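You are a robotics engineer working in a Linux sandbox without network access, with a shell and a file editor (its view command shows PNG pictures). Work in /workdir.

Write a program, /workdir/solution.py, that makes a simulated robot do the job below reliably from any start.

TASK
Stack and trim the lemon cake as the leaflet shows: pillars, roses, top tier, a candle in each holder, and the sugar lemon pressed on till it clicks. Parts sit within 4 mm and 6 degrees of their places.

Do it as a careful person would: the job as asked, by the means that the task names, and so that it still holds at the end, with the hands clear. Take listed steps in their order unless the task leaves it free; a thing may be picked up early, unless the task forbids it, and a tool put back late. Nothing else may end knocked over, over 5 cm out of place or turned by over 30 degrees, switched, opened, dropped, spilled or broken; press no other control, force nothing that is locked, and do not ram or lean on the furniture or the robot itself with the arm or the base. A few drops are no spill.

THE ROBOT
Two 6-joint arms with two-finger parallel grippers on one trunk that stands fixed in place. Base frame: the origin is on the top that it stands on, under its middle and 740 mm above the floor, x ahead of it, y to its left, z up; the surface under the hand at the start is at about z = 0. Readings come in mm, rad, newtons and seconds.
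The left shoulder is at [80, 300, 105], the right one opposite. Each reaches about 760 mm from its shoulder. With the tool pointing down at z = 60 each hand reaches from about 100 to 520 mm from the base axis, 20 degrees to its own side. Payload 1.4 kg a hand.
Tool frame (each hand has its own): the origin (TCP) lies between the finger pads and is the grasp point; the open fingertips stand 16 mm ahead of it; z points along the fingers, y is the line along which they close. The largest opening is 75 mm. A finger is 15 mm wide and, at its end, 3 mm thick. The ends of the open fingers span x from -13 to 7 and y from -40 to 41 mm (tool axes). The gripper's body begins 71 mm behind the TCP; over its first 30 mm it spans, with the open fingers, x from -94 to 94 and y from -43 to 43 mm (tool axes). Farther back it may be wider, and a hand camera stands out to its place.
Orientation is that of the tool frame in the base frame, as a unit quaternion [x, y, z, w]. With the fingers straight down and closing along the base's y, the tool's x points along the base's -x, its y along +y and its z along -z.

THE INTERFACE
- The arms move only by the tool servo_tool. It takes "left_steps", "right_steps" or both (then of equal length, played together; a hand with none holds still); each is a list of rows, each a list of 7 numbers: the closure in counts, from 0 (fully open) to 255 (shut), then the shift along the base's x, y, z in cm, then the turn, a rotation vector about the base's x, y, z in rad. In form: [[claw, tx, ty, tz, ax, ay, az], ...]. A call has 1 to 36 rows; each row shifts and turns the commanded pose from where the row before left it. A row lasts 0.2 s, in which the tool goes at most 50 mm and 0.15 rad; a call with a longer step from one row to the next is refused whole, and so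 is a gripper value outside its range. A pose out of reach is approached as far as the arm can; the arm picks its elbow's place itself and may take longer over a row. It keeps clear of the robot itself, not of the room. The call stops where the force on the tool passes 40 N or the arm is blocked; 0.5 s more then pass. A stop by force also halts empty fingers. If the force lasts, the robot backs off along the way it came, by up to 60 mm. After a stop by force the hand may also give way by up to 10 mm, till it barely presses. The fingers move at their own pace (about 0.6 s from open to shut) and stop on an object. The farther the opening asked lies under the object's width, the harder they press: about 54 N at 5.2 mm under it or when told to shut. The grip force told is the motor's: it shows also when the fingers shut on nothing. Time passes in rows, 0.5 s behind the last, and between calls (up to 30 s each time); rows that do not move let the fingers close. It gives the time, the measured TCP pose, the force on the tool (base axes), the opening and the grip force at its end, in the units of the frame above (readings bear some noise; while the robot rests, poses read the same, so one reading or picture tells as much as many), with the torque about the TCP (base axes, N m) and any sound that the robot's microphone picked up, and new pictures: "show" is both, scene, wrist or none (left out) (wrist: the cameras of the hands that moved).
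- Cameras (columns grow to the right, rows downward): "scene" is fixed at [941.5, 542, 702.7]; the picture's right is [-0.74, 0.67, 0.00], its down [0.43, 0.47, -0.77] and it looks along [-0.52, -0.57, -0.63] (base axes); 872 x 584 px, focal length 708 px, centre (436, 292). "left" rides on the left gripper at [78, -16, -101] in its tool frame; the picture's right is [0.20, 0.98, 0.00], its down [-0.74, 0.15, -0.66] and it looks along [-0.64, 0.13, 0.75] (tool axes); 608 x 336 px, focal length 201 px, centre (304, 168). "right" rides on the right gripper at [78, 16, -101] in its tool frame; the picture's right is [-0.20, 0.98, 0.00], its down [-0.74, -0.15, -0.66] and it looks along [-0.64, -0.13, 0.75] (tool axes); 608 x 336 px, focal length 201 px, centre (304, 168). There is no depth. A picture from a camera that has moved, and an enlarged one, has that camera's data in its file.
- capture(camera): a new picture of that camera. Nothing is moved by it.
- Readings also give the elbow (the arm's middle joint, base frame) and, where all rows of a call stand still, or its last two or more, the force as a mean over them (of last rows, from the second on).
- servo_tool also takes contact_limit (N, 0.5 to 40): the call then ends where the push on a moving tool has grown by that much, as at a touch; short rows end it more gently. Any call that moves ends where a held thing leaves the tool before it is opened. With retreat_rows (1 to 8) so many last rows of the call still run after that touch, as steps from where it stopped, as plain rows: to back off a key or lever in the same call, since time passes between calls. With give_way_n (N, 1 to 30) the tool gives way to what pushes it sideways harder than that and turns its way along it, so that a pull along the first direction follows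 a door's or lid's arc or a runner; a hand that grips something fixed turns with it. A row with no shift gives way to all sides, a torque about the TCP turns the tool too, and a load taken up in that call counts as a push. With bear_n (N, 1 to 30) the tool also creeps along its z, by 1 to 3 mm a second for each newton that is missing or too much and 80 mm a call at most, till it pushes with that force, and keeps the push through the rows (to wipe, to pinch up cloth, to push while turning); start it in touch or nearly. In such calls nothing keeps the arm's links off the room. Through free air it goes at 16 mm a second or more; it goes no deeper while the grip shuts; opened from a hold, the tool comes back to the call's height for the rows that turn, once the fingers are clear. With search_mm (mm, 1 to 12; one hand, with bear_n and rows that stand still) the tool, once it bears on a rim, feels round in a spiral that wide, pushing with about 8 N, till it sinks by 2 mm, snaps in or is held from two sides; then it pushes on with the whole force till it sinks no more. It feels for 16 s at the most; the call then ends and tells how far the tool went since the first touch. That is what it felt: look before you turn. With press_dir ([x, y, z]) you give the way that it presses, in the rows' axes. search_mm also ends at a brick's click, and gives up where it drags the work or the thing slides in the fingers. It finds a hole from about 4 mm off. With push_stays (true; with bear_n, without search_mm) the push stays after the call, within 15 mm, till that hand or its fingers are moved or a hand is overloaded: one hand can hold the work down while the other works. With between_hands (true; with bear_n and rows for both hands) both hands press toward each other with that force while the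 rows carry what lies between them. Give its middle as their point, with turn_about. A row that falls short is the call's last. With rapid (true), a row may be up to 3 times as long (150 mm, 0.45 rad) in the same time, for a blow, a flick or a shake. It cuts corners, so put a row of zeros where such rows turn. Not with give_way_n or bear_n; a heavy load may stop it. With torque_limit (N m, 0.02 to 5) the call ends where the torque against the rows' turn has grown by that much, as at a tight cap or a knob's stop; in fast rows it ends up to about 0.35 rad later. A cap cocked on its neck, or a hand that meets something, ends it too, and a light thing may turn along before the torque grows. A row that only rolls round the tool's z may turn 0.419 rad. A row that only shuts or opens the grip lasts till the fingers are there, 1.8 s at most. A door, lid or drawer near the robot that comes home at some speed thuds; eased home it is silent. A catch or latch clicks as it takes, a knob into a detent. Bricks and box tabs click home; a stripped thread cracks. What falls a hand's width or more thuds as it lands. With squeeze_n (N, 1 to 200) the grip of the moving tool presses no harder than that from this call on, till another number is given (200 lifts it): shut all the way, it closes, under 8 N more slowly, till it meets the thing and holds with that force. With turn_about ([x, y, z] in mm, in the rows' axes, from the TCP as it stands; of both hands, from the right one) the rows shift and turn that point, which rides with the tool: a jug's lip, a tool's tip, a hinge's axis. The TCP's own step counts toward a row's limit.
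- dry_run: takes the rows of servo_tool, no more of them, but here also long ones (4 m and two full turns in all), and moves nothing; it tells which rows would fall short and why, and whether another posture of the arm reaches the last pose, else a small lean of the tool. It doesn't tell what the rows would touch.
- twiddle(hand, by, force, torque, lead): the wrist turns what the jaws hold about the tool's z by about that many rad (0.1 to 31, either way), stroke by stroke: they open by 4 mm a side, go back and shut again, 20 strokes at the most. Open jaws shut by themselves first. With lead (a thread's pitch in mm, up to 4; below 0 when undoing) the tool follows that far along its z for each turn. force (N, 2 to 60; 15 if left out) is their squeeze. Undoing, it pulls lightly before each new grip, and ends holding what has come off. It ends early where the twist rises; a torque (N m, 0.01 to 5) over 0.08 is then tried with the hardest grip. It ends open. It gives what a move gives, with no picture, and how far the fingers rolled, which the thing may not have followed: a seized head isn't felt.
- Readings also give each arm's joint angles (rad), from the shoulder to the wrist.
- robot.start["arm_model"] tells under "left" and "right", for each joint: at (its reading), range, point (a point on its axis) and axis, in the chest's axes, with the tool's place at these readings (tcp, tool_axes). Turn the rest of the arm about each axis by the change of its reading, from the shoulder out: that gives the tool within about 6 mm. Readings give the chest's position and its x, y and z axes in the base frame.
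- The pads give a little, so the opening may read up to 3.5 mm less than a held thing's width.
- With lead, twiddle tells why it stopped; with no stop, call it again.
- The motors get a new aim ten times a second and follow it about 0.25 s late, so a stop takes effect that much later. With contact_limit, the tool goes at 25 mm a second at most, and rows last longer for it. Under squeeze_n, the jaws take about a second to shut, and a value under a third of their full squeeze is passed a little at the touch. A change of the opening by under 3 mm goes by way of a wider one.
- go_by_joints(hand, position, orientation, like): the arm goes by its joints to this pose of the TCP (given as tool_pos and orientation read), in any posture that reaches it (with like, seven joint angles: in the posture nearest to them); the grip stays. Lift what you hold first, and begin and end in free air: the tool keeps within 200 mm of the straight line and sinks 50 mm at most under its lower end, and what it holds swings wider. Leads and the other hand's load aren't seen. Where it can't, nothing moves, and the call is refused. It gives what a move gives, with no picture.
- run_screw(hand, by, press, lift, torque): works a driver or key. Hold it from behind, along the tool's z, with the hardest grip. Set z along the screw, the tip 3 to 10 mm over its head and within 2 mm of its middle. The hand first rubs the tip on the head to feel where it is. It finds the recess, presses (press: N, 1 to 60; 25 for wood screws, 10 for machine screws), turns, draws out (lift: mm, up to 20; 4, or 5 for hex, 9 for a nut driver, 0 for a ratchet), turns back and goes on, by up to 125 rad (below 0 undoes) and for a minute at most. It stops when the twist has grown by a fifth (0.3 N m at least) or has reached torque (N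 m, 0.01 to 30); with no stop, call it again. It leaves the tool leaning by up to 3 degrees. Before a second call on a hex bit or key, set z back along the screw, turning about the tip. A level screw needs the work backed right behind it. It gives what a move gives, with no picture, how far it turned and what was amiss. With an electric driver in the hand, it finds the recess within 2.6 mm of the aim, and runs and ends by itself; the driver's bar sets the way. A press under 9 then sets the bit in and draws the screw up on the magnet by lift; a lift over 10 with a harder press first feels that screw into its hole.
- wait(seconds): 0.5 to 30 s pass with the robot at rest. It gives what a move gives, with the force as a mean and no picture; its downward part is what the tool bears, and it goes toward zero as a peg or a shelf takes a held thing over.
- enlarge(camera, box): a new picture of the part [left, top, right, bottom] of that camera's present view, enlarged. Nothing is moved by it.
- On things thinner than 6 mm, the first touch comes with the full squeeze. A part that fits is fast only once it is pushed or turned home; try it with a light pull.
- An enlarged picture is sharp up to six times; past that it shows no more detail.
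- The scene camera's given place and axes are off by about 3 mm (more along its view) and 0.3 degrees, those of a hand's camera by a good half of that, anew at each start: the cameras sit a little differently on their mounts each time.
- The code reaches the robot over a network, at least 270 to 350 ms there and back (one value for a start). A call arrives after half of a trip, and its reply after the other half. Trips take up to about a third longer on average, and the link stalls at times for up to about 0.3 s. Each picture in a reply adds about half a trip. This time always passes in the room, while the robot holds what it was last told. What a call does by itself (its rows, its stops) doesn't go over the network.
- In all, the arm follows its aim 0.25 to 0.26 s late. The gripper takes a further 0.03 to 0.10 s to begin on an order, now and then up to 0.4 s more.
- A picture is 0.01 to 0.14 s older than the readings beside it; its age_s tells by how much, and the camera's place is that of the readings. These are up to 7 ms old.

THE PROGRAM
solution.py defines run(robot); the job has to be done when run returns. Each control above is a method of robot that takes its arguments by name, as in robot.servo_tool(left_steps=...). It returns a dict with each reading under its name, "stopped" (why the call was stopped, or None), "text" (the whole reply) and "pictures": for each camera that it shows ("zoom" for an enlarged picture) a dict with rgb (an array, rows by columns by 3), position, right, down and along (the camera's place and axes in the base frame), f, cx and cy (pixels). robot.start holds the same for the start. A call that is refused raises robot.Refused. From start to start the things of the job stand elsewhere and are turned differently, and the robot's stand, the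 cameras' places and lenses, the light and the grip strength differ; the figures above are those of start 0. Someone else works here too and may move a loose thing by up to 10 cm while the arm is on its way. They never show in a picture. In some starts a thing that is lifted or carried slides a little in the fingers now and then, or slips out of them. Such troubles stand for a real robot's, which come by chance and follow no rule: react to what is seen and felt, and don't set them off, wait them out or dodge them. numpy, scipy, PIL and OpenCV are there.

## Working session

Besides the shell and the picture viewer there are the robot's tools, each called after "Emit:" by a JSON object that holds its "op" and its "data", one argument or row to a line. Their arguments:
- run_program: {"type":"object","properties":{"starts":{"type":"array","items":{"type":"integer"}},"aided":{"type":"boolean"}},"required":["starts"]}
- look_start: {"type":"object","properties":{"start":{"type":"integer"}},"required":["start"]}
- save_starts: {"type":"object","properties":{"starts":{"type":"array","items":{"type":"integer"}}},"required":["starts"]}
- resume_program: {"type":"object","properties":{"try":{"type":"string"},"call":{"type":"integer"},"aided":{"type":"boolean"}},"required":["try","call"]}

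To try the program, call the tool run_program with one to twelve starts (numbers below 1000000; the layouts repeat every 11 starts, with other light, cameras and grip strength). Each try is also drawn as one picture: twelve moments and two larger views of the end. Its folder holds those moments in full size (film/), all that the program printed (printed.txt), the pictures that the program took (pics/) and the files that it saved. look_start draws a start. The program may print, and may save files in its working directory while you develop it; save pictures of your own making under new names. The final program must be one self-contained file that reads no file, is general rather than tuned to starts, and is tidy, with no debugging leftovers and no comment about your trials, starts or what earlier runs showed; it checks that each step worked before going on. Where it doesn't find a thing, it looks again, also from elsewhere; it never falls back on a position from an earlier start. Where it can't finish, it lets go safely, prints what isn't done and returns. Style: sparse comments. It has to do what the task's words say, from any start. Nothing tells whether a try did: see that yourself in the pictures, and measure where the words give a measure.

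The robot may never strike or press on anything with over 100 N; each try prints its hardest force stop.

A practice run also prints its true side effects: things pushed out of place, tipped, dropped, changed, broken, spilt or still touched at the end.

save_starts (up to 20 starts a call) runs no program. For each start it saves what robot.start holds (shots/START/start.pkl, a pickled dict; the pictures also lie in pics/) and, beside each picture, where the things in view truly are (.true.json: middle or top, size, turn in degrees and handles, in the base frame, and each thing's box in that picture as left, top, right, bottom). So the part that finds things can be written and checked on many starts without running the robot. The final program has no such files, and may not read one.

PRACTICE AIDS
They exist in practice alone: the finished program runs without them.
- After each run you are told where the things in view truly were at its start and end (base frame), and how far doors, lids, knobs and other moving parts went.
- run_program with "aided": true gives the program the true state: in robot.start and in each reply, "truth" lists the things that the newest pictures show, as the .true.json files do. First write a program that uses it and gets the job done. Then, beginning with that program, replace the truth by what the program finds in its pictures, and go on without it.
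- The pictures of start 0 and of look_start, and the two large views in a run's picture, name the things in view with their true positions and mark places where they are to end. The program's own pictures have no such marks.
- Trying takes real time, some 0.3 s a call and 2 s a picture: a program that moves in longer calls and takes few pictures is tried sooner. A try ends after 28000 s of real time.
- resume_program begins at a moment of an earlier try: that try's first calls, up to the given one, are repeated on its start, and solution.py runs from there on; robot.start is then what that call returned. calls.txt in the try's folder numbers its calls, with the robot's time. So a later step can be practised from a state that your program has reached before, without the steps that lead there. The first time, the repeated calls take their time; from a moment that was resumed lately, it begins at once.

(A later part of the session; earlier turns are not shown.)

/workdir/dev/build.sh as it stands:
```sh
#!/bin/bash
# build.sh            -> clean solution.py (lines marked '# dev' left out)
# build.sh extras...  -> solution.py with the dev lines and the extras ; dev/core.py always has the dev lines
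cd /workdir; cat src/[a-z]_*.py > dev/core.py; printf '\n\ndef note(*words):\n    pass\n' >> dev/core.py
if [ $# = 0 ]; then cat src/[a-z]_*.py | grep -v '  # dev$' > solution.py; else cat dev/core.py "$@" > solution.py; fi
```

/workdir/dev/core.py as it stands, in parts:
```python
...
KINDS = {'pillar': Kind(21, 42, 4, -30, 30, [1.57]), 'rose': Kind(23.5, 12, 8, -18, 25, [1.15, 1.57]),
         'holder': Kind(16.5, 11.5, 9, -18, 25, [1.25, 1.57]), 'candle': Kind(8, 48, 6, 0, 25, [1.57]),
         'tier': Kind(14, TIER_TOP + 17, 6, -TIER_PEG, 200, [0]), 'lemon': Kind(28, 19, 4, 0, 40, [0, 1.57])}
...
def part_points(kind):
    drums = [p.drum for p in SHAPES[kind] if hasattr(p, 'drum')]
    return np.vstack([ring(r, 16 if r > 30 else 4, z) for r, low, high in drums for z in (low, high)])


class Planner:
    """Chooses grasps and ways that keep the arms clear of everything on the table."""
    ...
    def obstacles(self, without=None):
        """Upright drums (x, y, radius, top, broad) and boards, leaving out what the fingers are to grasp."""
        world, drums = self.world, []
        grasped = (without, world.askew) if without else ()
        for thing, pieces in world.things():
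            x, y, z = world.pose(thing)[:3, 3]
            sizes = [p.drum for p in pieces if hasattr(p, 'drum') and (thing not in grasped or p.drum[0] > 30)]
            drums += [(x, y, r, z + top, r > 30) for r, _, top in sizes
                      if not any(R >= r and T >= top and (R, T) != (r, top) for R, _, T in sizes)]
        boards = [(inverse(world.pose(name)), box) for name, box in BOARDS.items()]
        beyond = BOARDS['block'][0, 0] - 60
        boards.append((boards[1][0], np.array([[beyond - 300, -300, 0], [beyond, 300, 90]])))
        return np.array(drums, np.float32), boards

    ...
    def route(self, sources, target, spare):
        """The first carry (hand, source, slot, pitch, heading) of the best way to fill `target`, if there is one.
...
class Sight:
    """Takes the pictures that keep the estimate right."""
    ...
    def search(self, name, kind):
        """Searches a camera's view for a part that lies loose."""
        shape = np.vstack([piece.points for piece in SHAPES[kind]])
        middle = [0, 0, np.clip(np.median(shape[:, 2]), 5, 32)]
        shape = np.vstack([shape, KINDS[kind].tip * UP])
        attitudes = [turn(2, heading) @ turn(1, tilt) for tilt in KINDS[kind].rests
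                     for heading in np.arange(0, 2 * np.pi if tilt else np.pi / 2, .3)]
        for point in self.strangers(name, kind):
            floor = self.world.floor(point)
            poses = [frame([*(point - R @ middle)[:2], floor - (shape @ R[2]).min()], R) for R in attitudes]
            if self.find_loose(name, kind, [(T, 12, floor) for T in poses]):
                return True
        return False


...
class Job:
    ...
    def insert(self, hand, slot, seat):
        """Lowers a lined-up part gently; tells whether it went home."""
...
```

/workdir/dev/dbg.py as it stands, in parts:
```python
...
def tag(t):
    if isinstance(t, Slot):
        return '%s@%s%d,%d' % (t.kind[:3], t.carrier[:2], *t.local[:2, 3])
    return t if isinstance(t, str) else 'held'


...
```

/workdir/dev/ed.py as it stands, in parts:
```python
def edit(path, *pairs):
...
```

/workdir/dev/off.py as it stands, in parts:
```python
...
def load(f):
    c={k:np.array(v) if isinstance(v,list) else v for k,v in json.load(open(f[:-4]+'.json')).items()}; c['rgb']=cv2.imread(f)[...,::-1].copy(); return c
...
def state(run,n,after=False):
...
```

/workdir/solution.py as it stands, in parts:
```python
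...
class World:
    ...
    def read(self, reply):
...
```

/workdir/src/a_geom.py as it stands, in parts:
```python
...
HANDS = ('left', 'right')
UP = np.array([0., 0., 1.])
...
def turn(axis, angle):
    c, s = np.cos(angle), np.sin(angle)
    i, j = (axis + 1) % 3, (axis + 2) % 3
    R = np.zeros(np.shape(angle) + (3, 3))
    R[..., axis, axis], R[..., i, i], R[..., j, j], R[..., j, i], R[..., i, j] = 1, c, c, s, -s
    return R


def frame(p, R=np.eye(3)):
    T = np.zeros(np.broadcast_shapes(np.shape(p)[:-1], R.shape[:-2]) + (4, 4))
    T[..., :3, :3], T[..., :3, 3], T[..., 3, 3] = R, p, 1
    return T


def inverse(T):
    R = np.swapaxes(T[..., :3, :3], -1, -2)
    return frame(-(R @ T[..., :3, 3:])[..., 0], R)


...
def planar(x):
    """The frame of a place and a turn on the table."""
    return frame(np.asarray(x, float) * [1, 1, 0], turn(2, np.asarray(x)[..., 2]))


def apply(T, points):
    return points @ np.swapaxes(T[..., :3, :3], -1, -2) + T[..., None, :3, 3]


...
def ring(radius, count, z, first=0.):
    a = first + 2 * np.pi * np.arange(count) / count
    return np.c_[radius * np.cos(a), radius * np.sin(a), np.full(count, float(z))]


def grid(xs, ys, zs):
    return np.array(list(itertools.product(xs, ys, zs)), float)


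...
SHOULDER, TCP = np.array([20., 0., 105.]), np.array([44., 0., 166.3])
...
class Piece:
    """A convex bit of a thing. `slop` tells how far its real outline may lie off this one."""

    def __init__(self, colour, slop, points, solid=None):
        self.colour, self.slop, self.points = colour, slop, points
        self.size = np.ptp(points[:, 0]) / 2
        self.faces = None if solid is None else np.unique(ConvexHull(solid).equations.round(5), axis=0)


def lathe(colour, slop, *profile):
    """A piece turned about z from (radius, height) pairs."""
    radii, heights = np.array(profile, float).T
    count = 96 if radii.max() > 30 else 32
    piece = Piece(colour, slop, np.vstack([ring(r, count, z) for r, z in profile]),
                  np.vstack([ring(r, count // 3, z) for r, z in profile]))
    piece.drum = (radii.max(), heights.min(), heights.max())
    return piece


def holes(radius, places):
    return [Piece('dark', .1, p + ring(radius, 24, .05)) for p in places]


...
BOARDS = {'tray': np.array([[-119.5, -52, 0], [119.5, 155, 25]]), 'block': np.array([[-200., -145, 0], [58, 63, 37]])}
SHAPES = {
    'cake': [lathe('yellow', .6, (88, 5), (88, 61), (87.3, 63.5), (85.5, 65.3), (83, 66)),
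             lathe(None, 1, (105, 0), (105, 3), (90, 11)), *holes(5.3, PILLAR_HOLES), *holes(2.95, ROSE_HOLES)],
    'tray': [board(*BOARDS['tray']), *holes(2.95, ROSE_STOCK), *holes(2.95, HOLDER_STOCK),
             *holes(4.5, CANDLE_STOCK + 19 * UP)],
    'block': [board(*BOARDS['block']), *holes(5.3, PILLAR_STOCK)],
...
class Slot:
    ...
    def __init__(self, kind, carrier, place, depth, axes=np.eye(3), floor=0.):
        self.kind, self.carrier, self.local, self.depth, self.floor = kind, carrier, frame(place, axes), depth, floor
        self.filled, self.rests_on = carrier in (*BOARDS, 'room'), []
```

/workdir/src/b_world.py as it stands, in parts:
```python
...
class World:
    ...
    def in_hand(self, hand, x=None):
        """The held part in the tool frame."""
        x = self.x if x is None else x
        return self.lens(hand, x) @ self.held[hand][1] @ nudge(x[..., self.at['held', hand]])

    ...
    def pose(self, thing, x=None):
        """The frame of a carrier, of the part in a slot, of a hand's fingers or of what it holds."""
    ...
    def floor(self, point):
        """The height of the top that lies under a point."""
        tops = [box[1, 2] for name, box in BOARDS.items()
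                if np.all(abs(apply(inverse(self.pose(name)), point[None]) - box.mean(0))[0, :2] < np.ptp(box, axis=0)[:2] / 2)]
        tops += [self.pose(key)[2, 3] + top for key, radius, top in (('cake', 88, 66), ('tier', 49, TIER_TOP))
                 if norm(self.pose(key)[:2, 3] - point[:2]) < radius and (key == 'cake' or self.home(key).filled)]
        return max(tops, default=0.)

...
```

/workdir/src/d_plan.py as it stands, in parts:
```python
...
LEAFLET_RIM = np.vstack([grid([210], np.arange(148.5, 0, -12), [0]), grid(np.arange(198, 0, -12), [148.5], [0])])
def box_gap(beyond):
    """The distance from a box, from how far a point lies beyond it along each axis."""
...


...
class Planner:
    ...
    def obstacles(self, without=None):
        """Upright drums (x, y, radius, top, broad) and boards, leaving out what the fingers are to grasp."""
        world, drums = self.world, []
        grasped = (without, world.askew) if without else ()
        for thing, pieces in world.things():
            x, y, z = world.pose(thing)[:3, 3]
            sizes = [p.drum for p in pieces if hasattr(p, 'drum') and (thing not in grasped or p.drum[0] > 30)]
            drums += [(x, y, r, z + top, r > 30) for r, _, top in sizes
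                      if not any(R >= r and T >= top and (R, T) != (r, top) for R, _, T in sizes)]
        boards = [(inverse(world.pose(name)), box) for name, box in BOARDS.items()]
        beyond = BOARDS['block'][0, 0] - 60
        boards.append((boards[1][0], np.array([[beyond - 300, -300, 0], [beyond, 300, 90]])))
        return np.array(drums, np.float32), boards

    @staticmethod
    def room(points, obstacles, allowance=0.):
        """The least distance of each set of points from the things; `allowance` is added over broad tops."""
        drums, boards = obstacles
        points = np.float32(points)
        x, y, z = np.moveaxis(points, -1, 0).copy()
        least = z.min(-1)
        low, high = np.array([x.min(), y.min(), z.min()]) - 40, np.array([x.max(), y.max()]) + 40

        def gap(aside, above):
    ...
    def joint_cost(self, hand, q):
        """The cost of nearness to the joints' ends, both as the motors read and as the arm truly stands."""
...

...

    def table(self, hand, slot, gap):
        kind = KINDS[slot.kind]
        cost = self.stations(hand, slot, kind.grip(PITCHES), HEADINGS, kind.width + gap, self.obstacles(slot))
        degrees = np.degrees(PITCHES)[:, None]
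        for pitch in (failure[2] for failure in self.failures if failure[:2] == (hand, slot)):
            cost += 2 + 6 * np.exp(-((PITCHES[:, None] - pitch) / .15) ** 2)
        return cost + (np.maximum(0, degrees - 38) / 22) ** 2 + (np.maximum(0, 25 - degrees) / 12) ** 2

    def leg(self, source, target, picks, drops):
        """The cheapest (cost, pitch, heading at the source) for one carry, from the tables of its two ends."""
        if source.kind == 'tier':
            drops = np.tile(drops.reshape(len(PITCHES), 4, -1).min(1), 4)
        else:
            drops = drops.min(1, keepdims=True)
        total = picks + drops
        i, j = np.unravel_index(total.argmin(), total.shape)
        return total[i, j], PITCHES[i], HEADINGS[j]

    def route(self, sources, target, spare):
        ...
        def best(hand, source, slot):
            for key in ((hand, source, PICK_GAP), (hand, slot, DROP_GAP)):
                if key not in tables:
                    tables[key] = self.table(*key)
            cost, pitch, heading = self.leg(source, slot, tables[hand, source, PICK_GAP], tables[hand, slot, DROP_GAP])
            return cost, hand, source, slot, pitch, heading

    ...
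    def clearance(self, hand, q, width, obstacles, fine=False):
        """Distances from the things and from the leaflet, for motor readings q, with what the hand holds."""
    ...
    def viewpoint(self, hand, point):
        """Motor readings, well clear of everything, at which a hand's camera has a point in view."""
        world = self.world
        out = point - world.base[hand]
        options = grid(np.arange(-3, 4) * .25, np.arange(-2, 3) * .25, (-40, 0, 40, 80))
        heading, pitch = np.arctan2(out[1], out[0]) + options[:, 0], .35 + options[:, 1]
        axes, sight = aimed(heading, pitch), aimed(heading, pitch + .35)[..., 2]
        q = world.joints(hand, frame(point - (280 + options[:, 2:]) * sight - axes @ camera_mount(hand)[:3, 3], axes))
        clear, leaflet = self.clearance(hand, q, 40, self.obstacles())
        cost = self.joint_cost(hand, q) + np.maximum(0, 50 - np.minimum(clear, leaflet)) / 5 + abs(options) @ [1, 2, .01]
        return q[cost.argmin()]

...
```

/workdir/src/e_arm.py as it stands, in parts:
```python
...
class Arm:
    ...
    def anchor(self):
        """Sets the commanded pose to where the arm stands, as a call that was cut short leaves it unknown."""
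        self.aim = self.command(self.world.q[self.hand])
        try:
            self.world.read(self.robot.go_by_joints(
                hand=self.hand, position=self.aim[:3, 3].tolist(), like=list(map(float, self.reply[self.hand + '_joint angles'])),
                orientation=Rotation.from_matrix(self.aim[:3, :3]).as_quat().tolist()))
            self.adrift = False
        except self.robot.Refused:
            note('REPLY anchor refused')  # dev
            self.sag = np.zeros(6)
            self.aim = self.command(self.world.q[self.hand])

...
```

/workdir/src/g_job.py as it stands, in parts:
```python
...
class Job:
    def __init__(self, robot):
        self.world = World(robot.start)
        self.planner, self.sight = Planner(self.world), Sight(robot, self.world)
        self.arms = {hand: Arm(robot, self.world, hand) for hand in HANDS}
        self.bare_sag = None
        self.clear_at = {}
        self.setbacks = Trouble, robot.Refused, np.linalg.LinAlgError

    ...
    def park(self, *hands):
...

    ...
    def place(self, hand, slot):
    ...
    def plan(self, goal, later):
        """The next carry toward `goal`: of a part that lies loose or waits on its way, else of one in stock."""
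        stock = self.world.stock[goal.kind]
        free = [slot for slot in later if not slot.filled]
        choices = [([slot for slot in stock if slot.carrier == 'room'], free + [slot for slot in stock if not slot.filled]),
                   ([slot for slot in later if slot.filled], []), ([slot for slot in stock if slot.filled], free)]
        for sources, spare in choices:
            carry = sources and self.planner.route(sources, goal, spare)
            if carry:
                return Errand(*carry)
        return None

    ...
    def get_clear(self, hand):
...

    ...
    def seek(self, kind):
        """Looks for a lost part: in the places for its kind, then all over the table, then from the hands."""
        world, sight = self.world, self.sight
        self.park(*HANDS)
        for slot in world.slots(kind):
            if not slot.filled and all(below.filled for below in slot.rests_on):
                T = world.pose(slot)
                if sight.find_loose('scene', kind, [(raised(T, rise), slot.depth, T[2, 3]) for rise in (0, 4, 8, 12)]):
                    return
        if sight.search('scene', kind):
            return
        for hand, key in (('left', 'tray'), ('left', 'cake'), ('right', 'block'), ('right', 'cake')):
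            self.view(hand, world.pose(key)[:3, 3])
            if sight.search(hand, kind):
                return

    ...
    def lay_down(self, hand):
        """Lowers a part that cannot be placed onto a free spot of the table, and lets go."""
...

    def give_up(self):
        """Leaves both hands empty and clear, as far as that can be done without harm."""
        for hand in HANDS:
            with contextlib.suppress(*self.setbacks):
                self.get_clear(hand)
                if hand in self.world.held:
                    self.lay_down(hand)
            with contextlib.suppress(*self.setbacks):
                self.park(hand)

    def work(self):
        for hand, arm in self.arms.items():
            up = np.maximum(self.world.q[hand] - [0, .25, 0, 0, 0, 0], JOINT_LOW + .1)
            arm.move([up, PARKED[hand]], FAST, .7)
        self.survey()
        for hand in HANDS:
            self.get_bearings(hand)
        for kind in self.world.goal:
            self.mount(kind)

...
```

View /workdir/v/a.png

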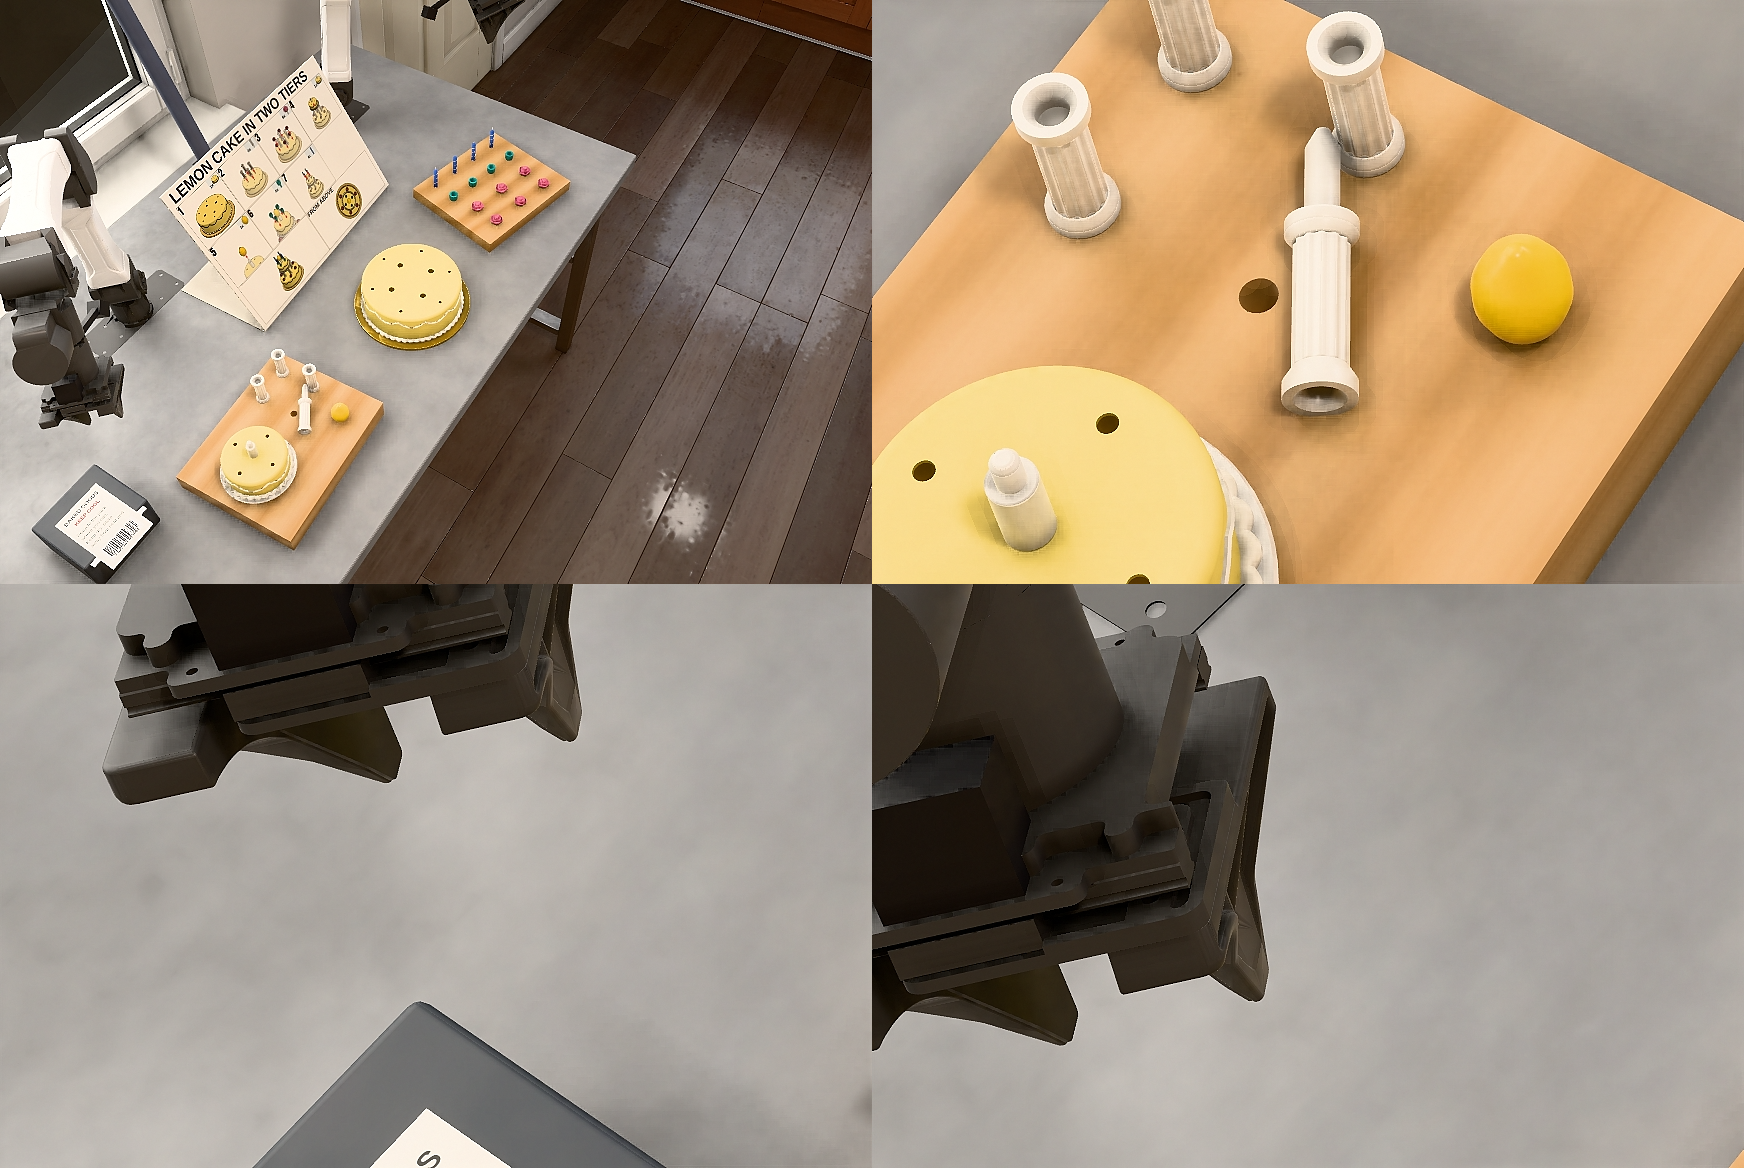

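```bash
cd /workdir; cat > /tmp/e5.py <<'EOF'
import sys; sys.path.insert(0,'dev')
from ed import edit
edit('src/f_sight.py',
(("        shape = np.vstack([piece.points for piece in SHAPES[kind]])","        attitudes ="),
"""        shape = np.vstack([*(piece.points for piece in SHAPES[kind]), KINDS[kind].tip * UP])
        radius, low, high = np.array([piece.drum for piece in SHAPES[kind] if piece.drum]).T
        middle = np.average((low + high) / 2, weights=radius * (high - low)) * UP
"""))
edit('src/a_geom.py',
("""    def __init__(self, colour, slop, points, solid=None):
        self.colour, self.slop, self.points = colour, slop, points
""","""    def __init__(self, colour, slop, points, solid=None, drum=None):
        self.colour, self.slop, self.points, self.drum = colour, slop, points, drum
"""),
('''"""A convex bit of a thing. `slop` tells how far its real outline may lie off this one."""''',
'''"""A convex bit of a thing.

    `slop` tells how far its real outline may lie off this one; `drum` is the (radius, bottom, top) of a round one.
    """'''),
(("    piece = Piece(colour, slop, np.vstack([ring(r, count, z)","def holes("),
"""    points, solid = (np.vstack([ring(r, n, z) for r, z in profile]) for n in (count, count // 3))
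    return Piece(colour, slop, points, solid, (radii.max(), heights.min(), heights.max()))


"""))
edit('src/d_plan.py',("for p in SHAPES[kind] if hasattr(p, 'drum')","for p in SHAPES[kind] if p.drum"),("if hasattr(p, 'drum') and","if p.drum and"))
EOF
python /tmp/e5.py; bash dev/mk.sh dev/drops.py; cd dev; python - <<'EOF'
from off import *
import core
core.note=lambda *w: print(*[tag(x) if isinstance(x,Slot) else x for x in w])
w,name,pic,_=state('026_start9',46)
d='/workdir/runs/026_start9/pics/'
wide=load(d+'067_scene.png')
class R:
    start={'pictures':{'scene':wide}}
    def capture(s,camera): return {'pictures':{'scene':wide}}
    def enlarge(s,camera,box): return {'pictures':{'zoom':load(d+'068_zoom.png')}}
S=Sight(R(),w); S.first=load(d+'004_scene.png')
print(S.search('scene','pillar'))
P=Planner(w); print(P.route([w.stock['pillar'][-1]],w.goal['pillar'][0],w.goal['pillar'][1:]+[w.stock['pillar'][0]]))
EOF
```

```text
STRAY scene pillar 0.9459459459459459 [ 458.21 -300.33   47.83] [ 0.6  -0.8  -0.03]
True
ROUTE pillar left inf 0.0 pil@ro461,-300 pil@ca28,28
None
```

```bash
cd /workdir; bash dev/build.sh; awk 'length>120{print FNR": "length": "$0}' solution.py; python -m pyflakes solution.py 2>&1 | head; python -m pycodestyle --max-line-length=120 solution.py 2>&1 | head -3; wc solution.py; python - <<'EOF'
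import ast,re,collections
src=open('/workdir/solution.py').read(); t=ast.parse(src)
names=collections.Counter(re.findall(r'[A-Za-z_]\w*',src))
for n in ast.walk(t):
    if isinstance(n,(ast.FunctionDef,ast.ClassDef)) and names[n.name]<2: print('unused def',n.name)
    if isinstance(n,ast.Attribute) and isinstance(n.ctx,ast.Store) and names[n.attr]<2: print('unused attr',n.attr)
for n in t.body:
    if isinstance(n,ast.Assign):
        for m in ast.walk(n):
            if isinstance(m,ast.Name) and isinstance(m.ctx,ast.Store) and names[m.id]<2: print('unused const',m.id)
for f in ast.walk(t):
    if isinstance(f,ast.FunctionDef):
        st={m.id for m in ast.walk(f) if isinstance(m,ast.Name) and isinstance(m.ctx,ast.Store)}|{a.arg for a in f.args.args}
        ld={m.id for m in ast.walk(f) if isinstance(m,ast.Name) and isinstance(m.ctx,ast.Load)}
        u=st-ld-{'_','self'}
        if u: print(f.name,u)
EOF
```

```text
133: 122:     return np.stack([1.2 * hand + 1.15 * e + w / 2 - 57, 1.2 * hand - 1.7 * e + w / 2, 1.2 * (hand - w), side], -1) / 1000
505: 128:                 if np.all(abs(apply(inverse(self.pose(name)), point[None]) - box.mean(0))[0, :2] < np.ptp(box, axis=0)[:2] / 2)]
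770: 127:         fingers += [grid(xs, np.outer([-1, 1], ys[[0, -1]]).ravel(), [z]), grid([7], np.outer([-1, 1], ys[1:-1]).ravel(), [z])]
819: 123:             return (np.hypot(np.maximum(aside, 0), np.maximum(above, 0)) + np.minimum(np.maximum(aside, above), 0)).min(-1)
825: 124:                 u, v = (abs(T[k, 0] * x + T[k, 1] * y + T[k, 3] - box[:, k].mean()) - np.ptp(box[:, k]) / 2 for k in (0, 1))
836: 127:         upper = apply(inverse(swung @ frame(SHOULDER, turn(1, q[..., 1]))), LEAFLET_RIM * [np.sign(world.base[hand][1]), 1, 1])
844: 122:         return np.minimum(least - self.berth[hand], box_gap(abs(apply(sheet, points) + 50 * UP) - half - 50 * UP).min(-1))
966: 121:         cost = self.joint_cost(hand, q) + np.maximum(0, 50 - np.minimum(clear, leaflet)) / 5 + abs(options) @ [1, 2, .01]
1052: 130:                 hand=self.hand, position=self.aim[:3, 3].tolist(), like=list(map(float, self.reply[self.hand + '_joint angles'])),
1474: 121:             return frame(aside + height * UP) @ world.pose(slot) @ planar([0, 0, heading]) @ inverse(world.in_hand(hand))
1548: 124:         choices = [([slot for slot in stock if slot.carrier == 'room'], free + [slot for slot in stock if not slot.filled]),
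1646: 123:             goals = [slot for slot in world.goal[kind] if not slot.filled and all(below.filled for below in slot.rests_on)]
python3.13: No module named pyflakes
python3.13: No module named pycodestyle
 1694 10435 86302 solution.py
leg {'target'}
```

```bash
cd /workdir; cat > /tmp/e6.py <<'EOF'
import sys; sys.path.insert(0,'dev')
from ed import edit
edit('src/a_geom.py',
("""    return np.stack([1.2 * hand + 1.15 * e + w / 2 - 57, 1.2 * hand - 1.7 * e + w / 2, 1.2 * (hand - w), side], -1) / 1000
""","""    loads = 1.2 * hand + 1.15 * e + w / 2 - 57, 1.2 * hand - 1.7 * e + w / 2, 1.2 * (hand - w), side
    return np.stack(loads, -1) / 1000
"""),
("""        self.filled, self.rests_on = carrier in (*BOARDS, 'room'), []""",
"""        self.filled, self.rests_on = carrier in (*BOARDS, 'room'), []

    def ready(self):
        \"\"\"Whether it is empty and all that it rests on is in place.\"\"\"
        return not self.filled and all(below.filled for below in self.rests_on)"""))
edit('src/b_world.py',
(("        tops = [box[1, 2] for name","        tops += ["),"""        local = {name: apply(inverse(self.pose(name)), point[None])[0, :2] for name in BOARDS}
        tops = [high[2] for name, (low, high) in BOARDS.items() if all(low[:2] < local[name]) and all(local[name] < high[:2])]
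"""))
edit('src/b_world.py',
("""        tops = [high[2] for name, (low, high) in BOARDS.items() if all(low[:2] < local[name]) and all(local[name] < high[:2])]
""","""        tops = [high[2] for name, (low, high) in BOARDS.items()
                if np.all((low[:2] < local[name]) & (local[name] < high[:2]))]
"""))
edit('src/d_plan.py',
("""        fingers += [grid(xs, np.outer([-1, 1], ys[[0, -1]]).ravel(), [z]), grid([7], np.outer([-1, 1], ys[1:-1]).ravel(), [z])]
""","""        for x, y in ((xs, ys[[0, -1]]), ([7], ys[1:-1])):
            fingers.append(grid(x, np.r_[-y, y], [z]))
"""),
("""            return (np.hypot(np.maximum(aside, 0), np.maximum(above, 0)) + np.minimum(np.maximum(aside, above), 0)).min(-1)
""","""            outside = np.hypot(np.maximum(aside, 0), np.maximum(above, 0))
            return (outside + np.minimum(np.maximum(aside, above), 0)).min(-1)
"""),
("""                u, v = (abs(T[k, 0] * x + T[k, 1] * y + T[k, 3] - box[:, k].mean()) - np.ptp(box[:, k]) / 2 for k in (0, 1))
""","""                middle, half = box.mean(0), np.ptp(box, axis=0) / 2
                u, v = (abs(T[k, 0] * x + T[k, 1] * y + T[k, 3] - middle[k]) - half[k] for k in (0, 1))
"""),
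("""        upper = apply(inverse(swung @ frame(SHOULDER, turn(1, q[..., 1]))), LEAFLET_RIM * [np.sign(world.base[hand][1]), 1, 1])
""","""        rim = LEAFLET_RIM * [np.sign(world.base[hand][1]), 1, 1]
        upper = apply(inverse(swung @ frame(SHOULDER, turn(1, q[..., 1]))), rim)
"""),
("""        return np.minimum(least - self.berth[hand], box_gap(abs(apply(sheet, points) + 50 * UP) - half - 50 * UP).min(-1))
""","""        rest = box_gap(abs(apply(sheet, points) + 50 * UP) - half - 50 * UP).min(-1)
        return np.minimum(least - self.berth[hand], rest)
"""),
("""        clear, leaflet = self.clearance(hand, q, 40, self.obstacles())
        cost = self.joint_cost(hand, q) + np.maximum(0, 50 - np.minimum(clear, leaflet)) / 5 + abs(options) @ [1, 2, .01]
""","""        clear = np.minimum(*self.clearance(hand, q, 40, self.obstacles()))
        cost = self.joint_cost(hand, q) + np.maximum(0, 50 - clear) / 5 + abs(options) @ [1, 2, .01]
"""),
("    def leg(self, source, target, picks, drops):","    @staticmethod\n    def leg(source, picks, drops):"),
("self.leg(source, slot, tables","self.leg(source, tables"),
("        beyond = BOARDS['block'][0, 0] - 60\n","        beyond = BOARDS['block'][0, 0] - 60  # other people's things may stand past the block\n"),
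("""    def table(self, hand, slot, gap):
""","""    def table(self, hand, slot, gap):
        \"\"\"The cost of each pitch and heading at a slot, dearer near those that have failed there.\"\"\"
"""))
edit('src/e_arm.py',
("""        try:
            self.world.read(self.robot.go_by_joints(
                hand=self.hand, position=self.aim[:3, 3].tolist(), like=list(map(float, self.reply[self.hand + '_joint angles'])),
                orientation=Rotation.from_matrix(self.aim[:3, :3]).as_quat().tolist()))
""","""        orientation = Rotation.from_matrix(self.aim[:3, :3]).as_quat().tolist()
        posture = [float(angle) for angle in self.reply[self.hand + '_joint angles']]
        try:
            self.world.read(self.robot.go_by_joints(hand=self.hand, position=self.aim[:3, 3].tolist(),
                                                    orientation=orientation, like=posture))
"""))
edit('src/g_job.py',
("""            return frame(aside + height * UP) @ world.pose(slot) @ planar([0, 0, heading]) @ inverse(world.in_hand(hand))
""","""            part = frame(aside + height * UP) @ world.pose(slot) @ planar([0, 0, heading])
            return part @ inverse(world.in_hand(hand))
"""),
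(("        choices = [([slot","        for sources, spare in choices"),"""        loose = [slot for slot in stock if slot.carrier == 'room']
        choices = [(loose, free + [slot for slot in stock if not slot.filled]),
                   ([slot for slot in later if slot.filled], []), ([slot for slot in stock if slot.filled], free)]
"""),
("if not slot.filled and all(below.filled for below in slot.rests_on)]","if slot.ready()]"),
("            if not slot.filled and all(below.filled for below in slot.rests_on):\n","            if slot.ready():\n"),
("np.linalg.LinAlgError","ValueError"),
(("    def give_up(","    def work("),'''    def give_up(self):
        """Leaves both hands empty and clear, as far as that can be done without harm."""
        for hand in HANDS:
            with contextlib.suppress(Exception):
                self.get_clear(hand)
                if hand in self.world.held:
                    self.lay_down(hand)
            with contextlib.suppress(Exception):
                self.park(hand)

'''))
EOF
python /tmp/e6.py; bash dev/build.sh;  awk 'length>120{print FNR": "length": "$0}' solution.py; bash dev/mk.sh; cd dev; (for n in 0 7; do timeout 560 python mock.py $n > /tmp/mock$n.txt 2>&1 & done; wait; tail -n 2 /tmp/mock0.txt /tmp/mock7.txt); cp -r ../src /tmp/src_027; cat stats.py
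```

```text
==> /tmp/mock0.txt <==
ROUTE lemon right 7.5 60.0 lem@bl3,-100 lem@ti0,0
338 73.97720646858215 [True, True, True, True, True, True, True, True, True, True, True, True, True, True, True, True, True, True, True, True]

==> /tmp/mock7.txt <==
ROUTE lemon right 3.6 50.0 lem@bl3,-100 lem@ti0,0
402 83.28367924690247 [True, True, True, True, True, True, True, True, True, True, True, True, True, True, True, True, True, True, True, True]
import sys,glob,re,numpy as np
nums=lambda l:[float(x) for x in re.findall(r'-?\d+\.?\d*',l)]
for d in sorted(sum([glob.glob(f'/workdir/runs/{a}*') for a in sys.argv[1:]],[])):
    o=d.split('/')[-1]+':'; last=None
    for l in open(d+'/log.txt'):
        w=l.split()
        if len(w)<3: continue
        if w[2]=='ROUTE':
            o+=(' | '+w[3] if w[3]!=last else '')+' %s%d'%(w[4][0],float(w[6]))+('(%.0f)'%float(w[5]) if float(w[5])>12 else ''); last=w[3]
        elif w[2]=='entered':
            m=nums(l.split('entered')[1]); o+='!' if m[2]>3 else '~' if np.hypot(*m[:2])>1.6 else ''
        elif w[2]=='SLID': o+='s'
        elif w[2]=='REPLY' and w[4:5] in (['hardest'],['stops']): pass
        elif w[2]=='REPLY': o+='{%s %s}'%(w[0],' '.join(w[3:]).replace('None ','')[:70])
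        elif w[2] in('TROUBLE','STRAY'): o+='<%s %s>'%(w[0],' '.join(w[3:])[:44])
        elif w[2]=='pin' and int(w[0])>9: o+='[pin %s %s %s]'%(w[0],w[4],w[5])
        elif w[2]=='travel' and float(w[4])>8: o+='[lack %d]'%float(w[4])
    print(o[:700])
```

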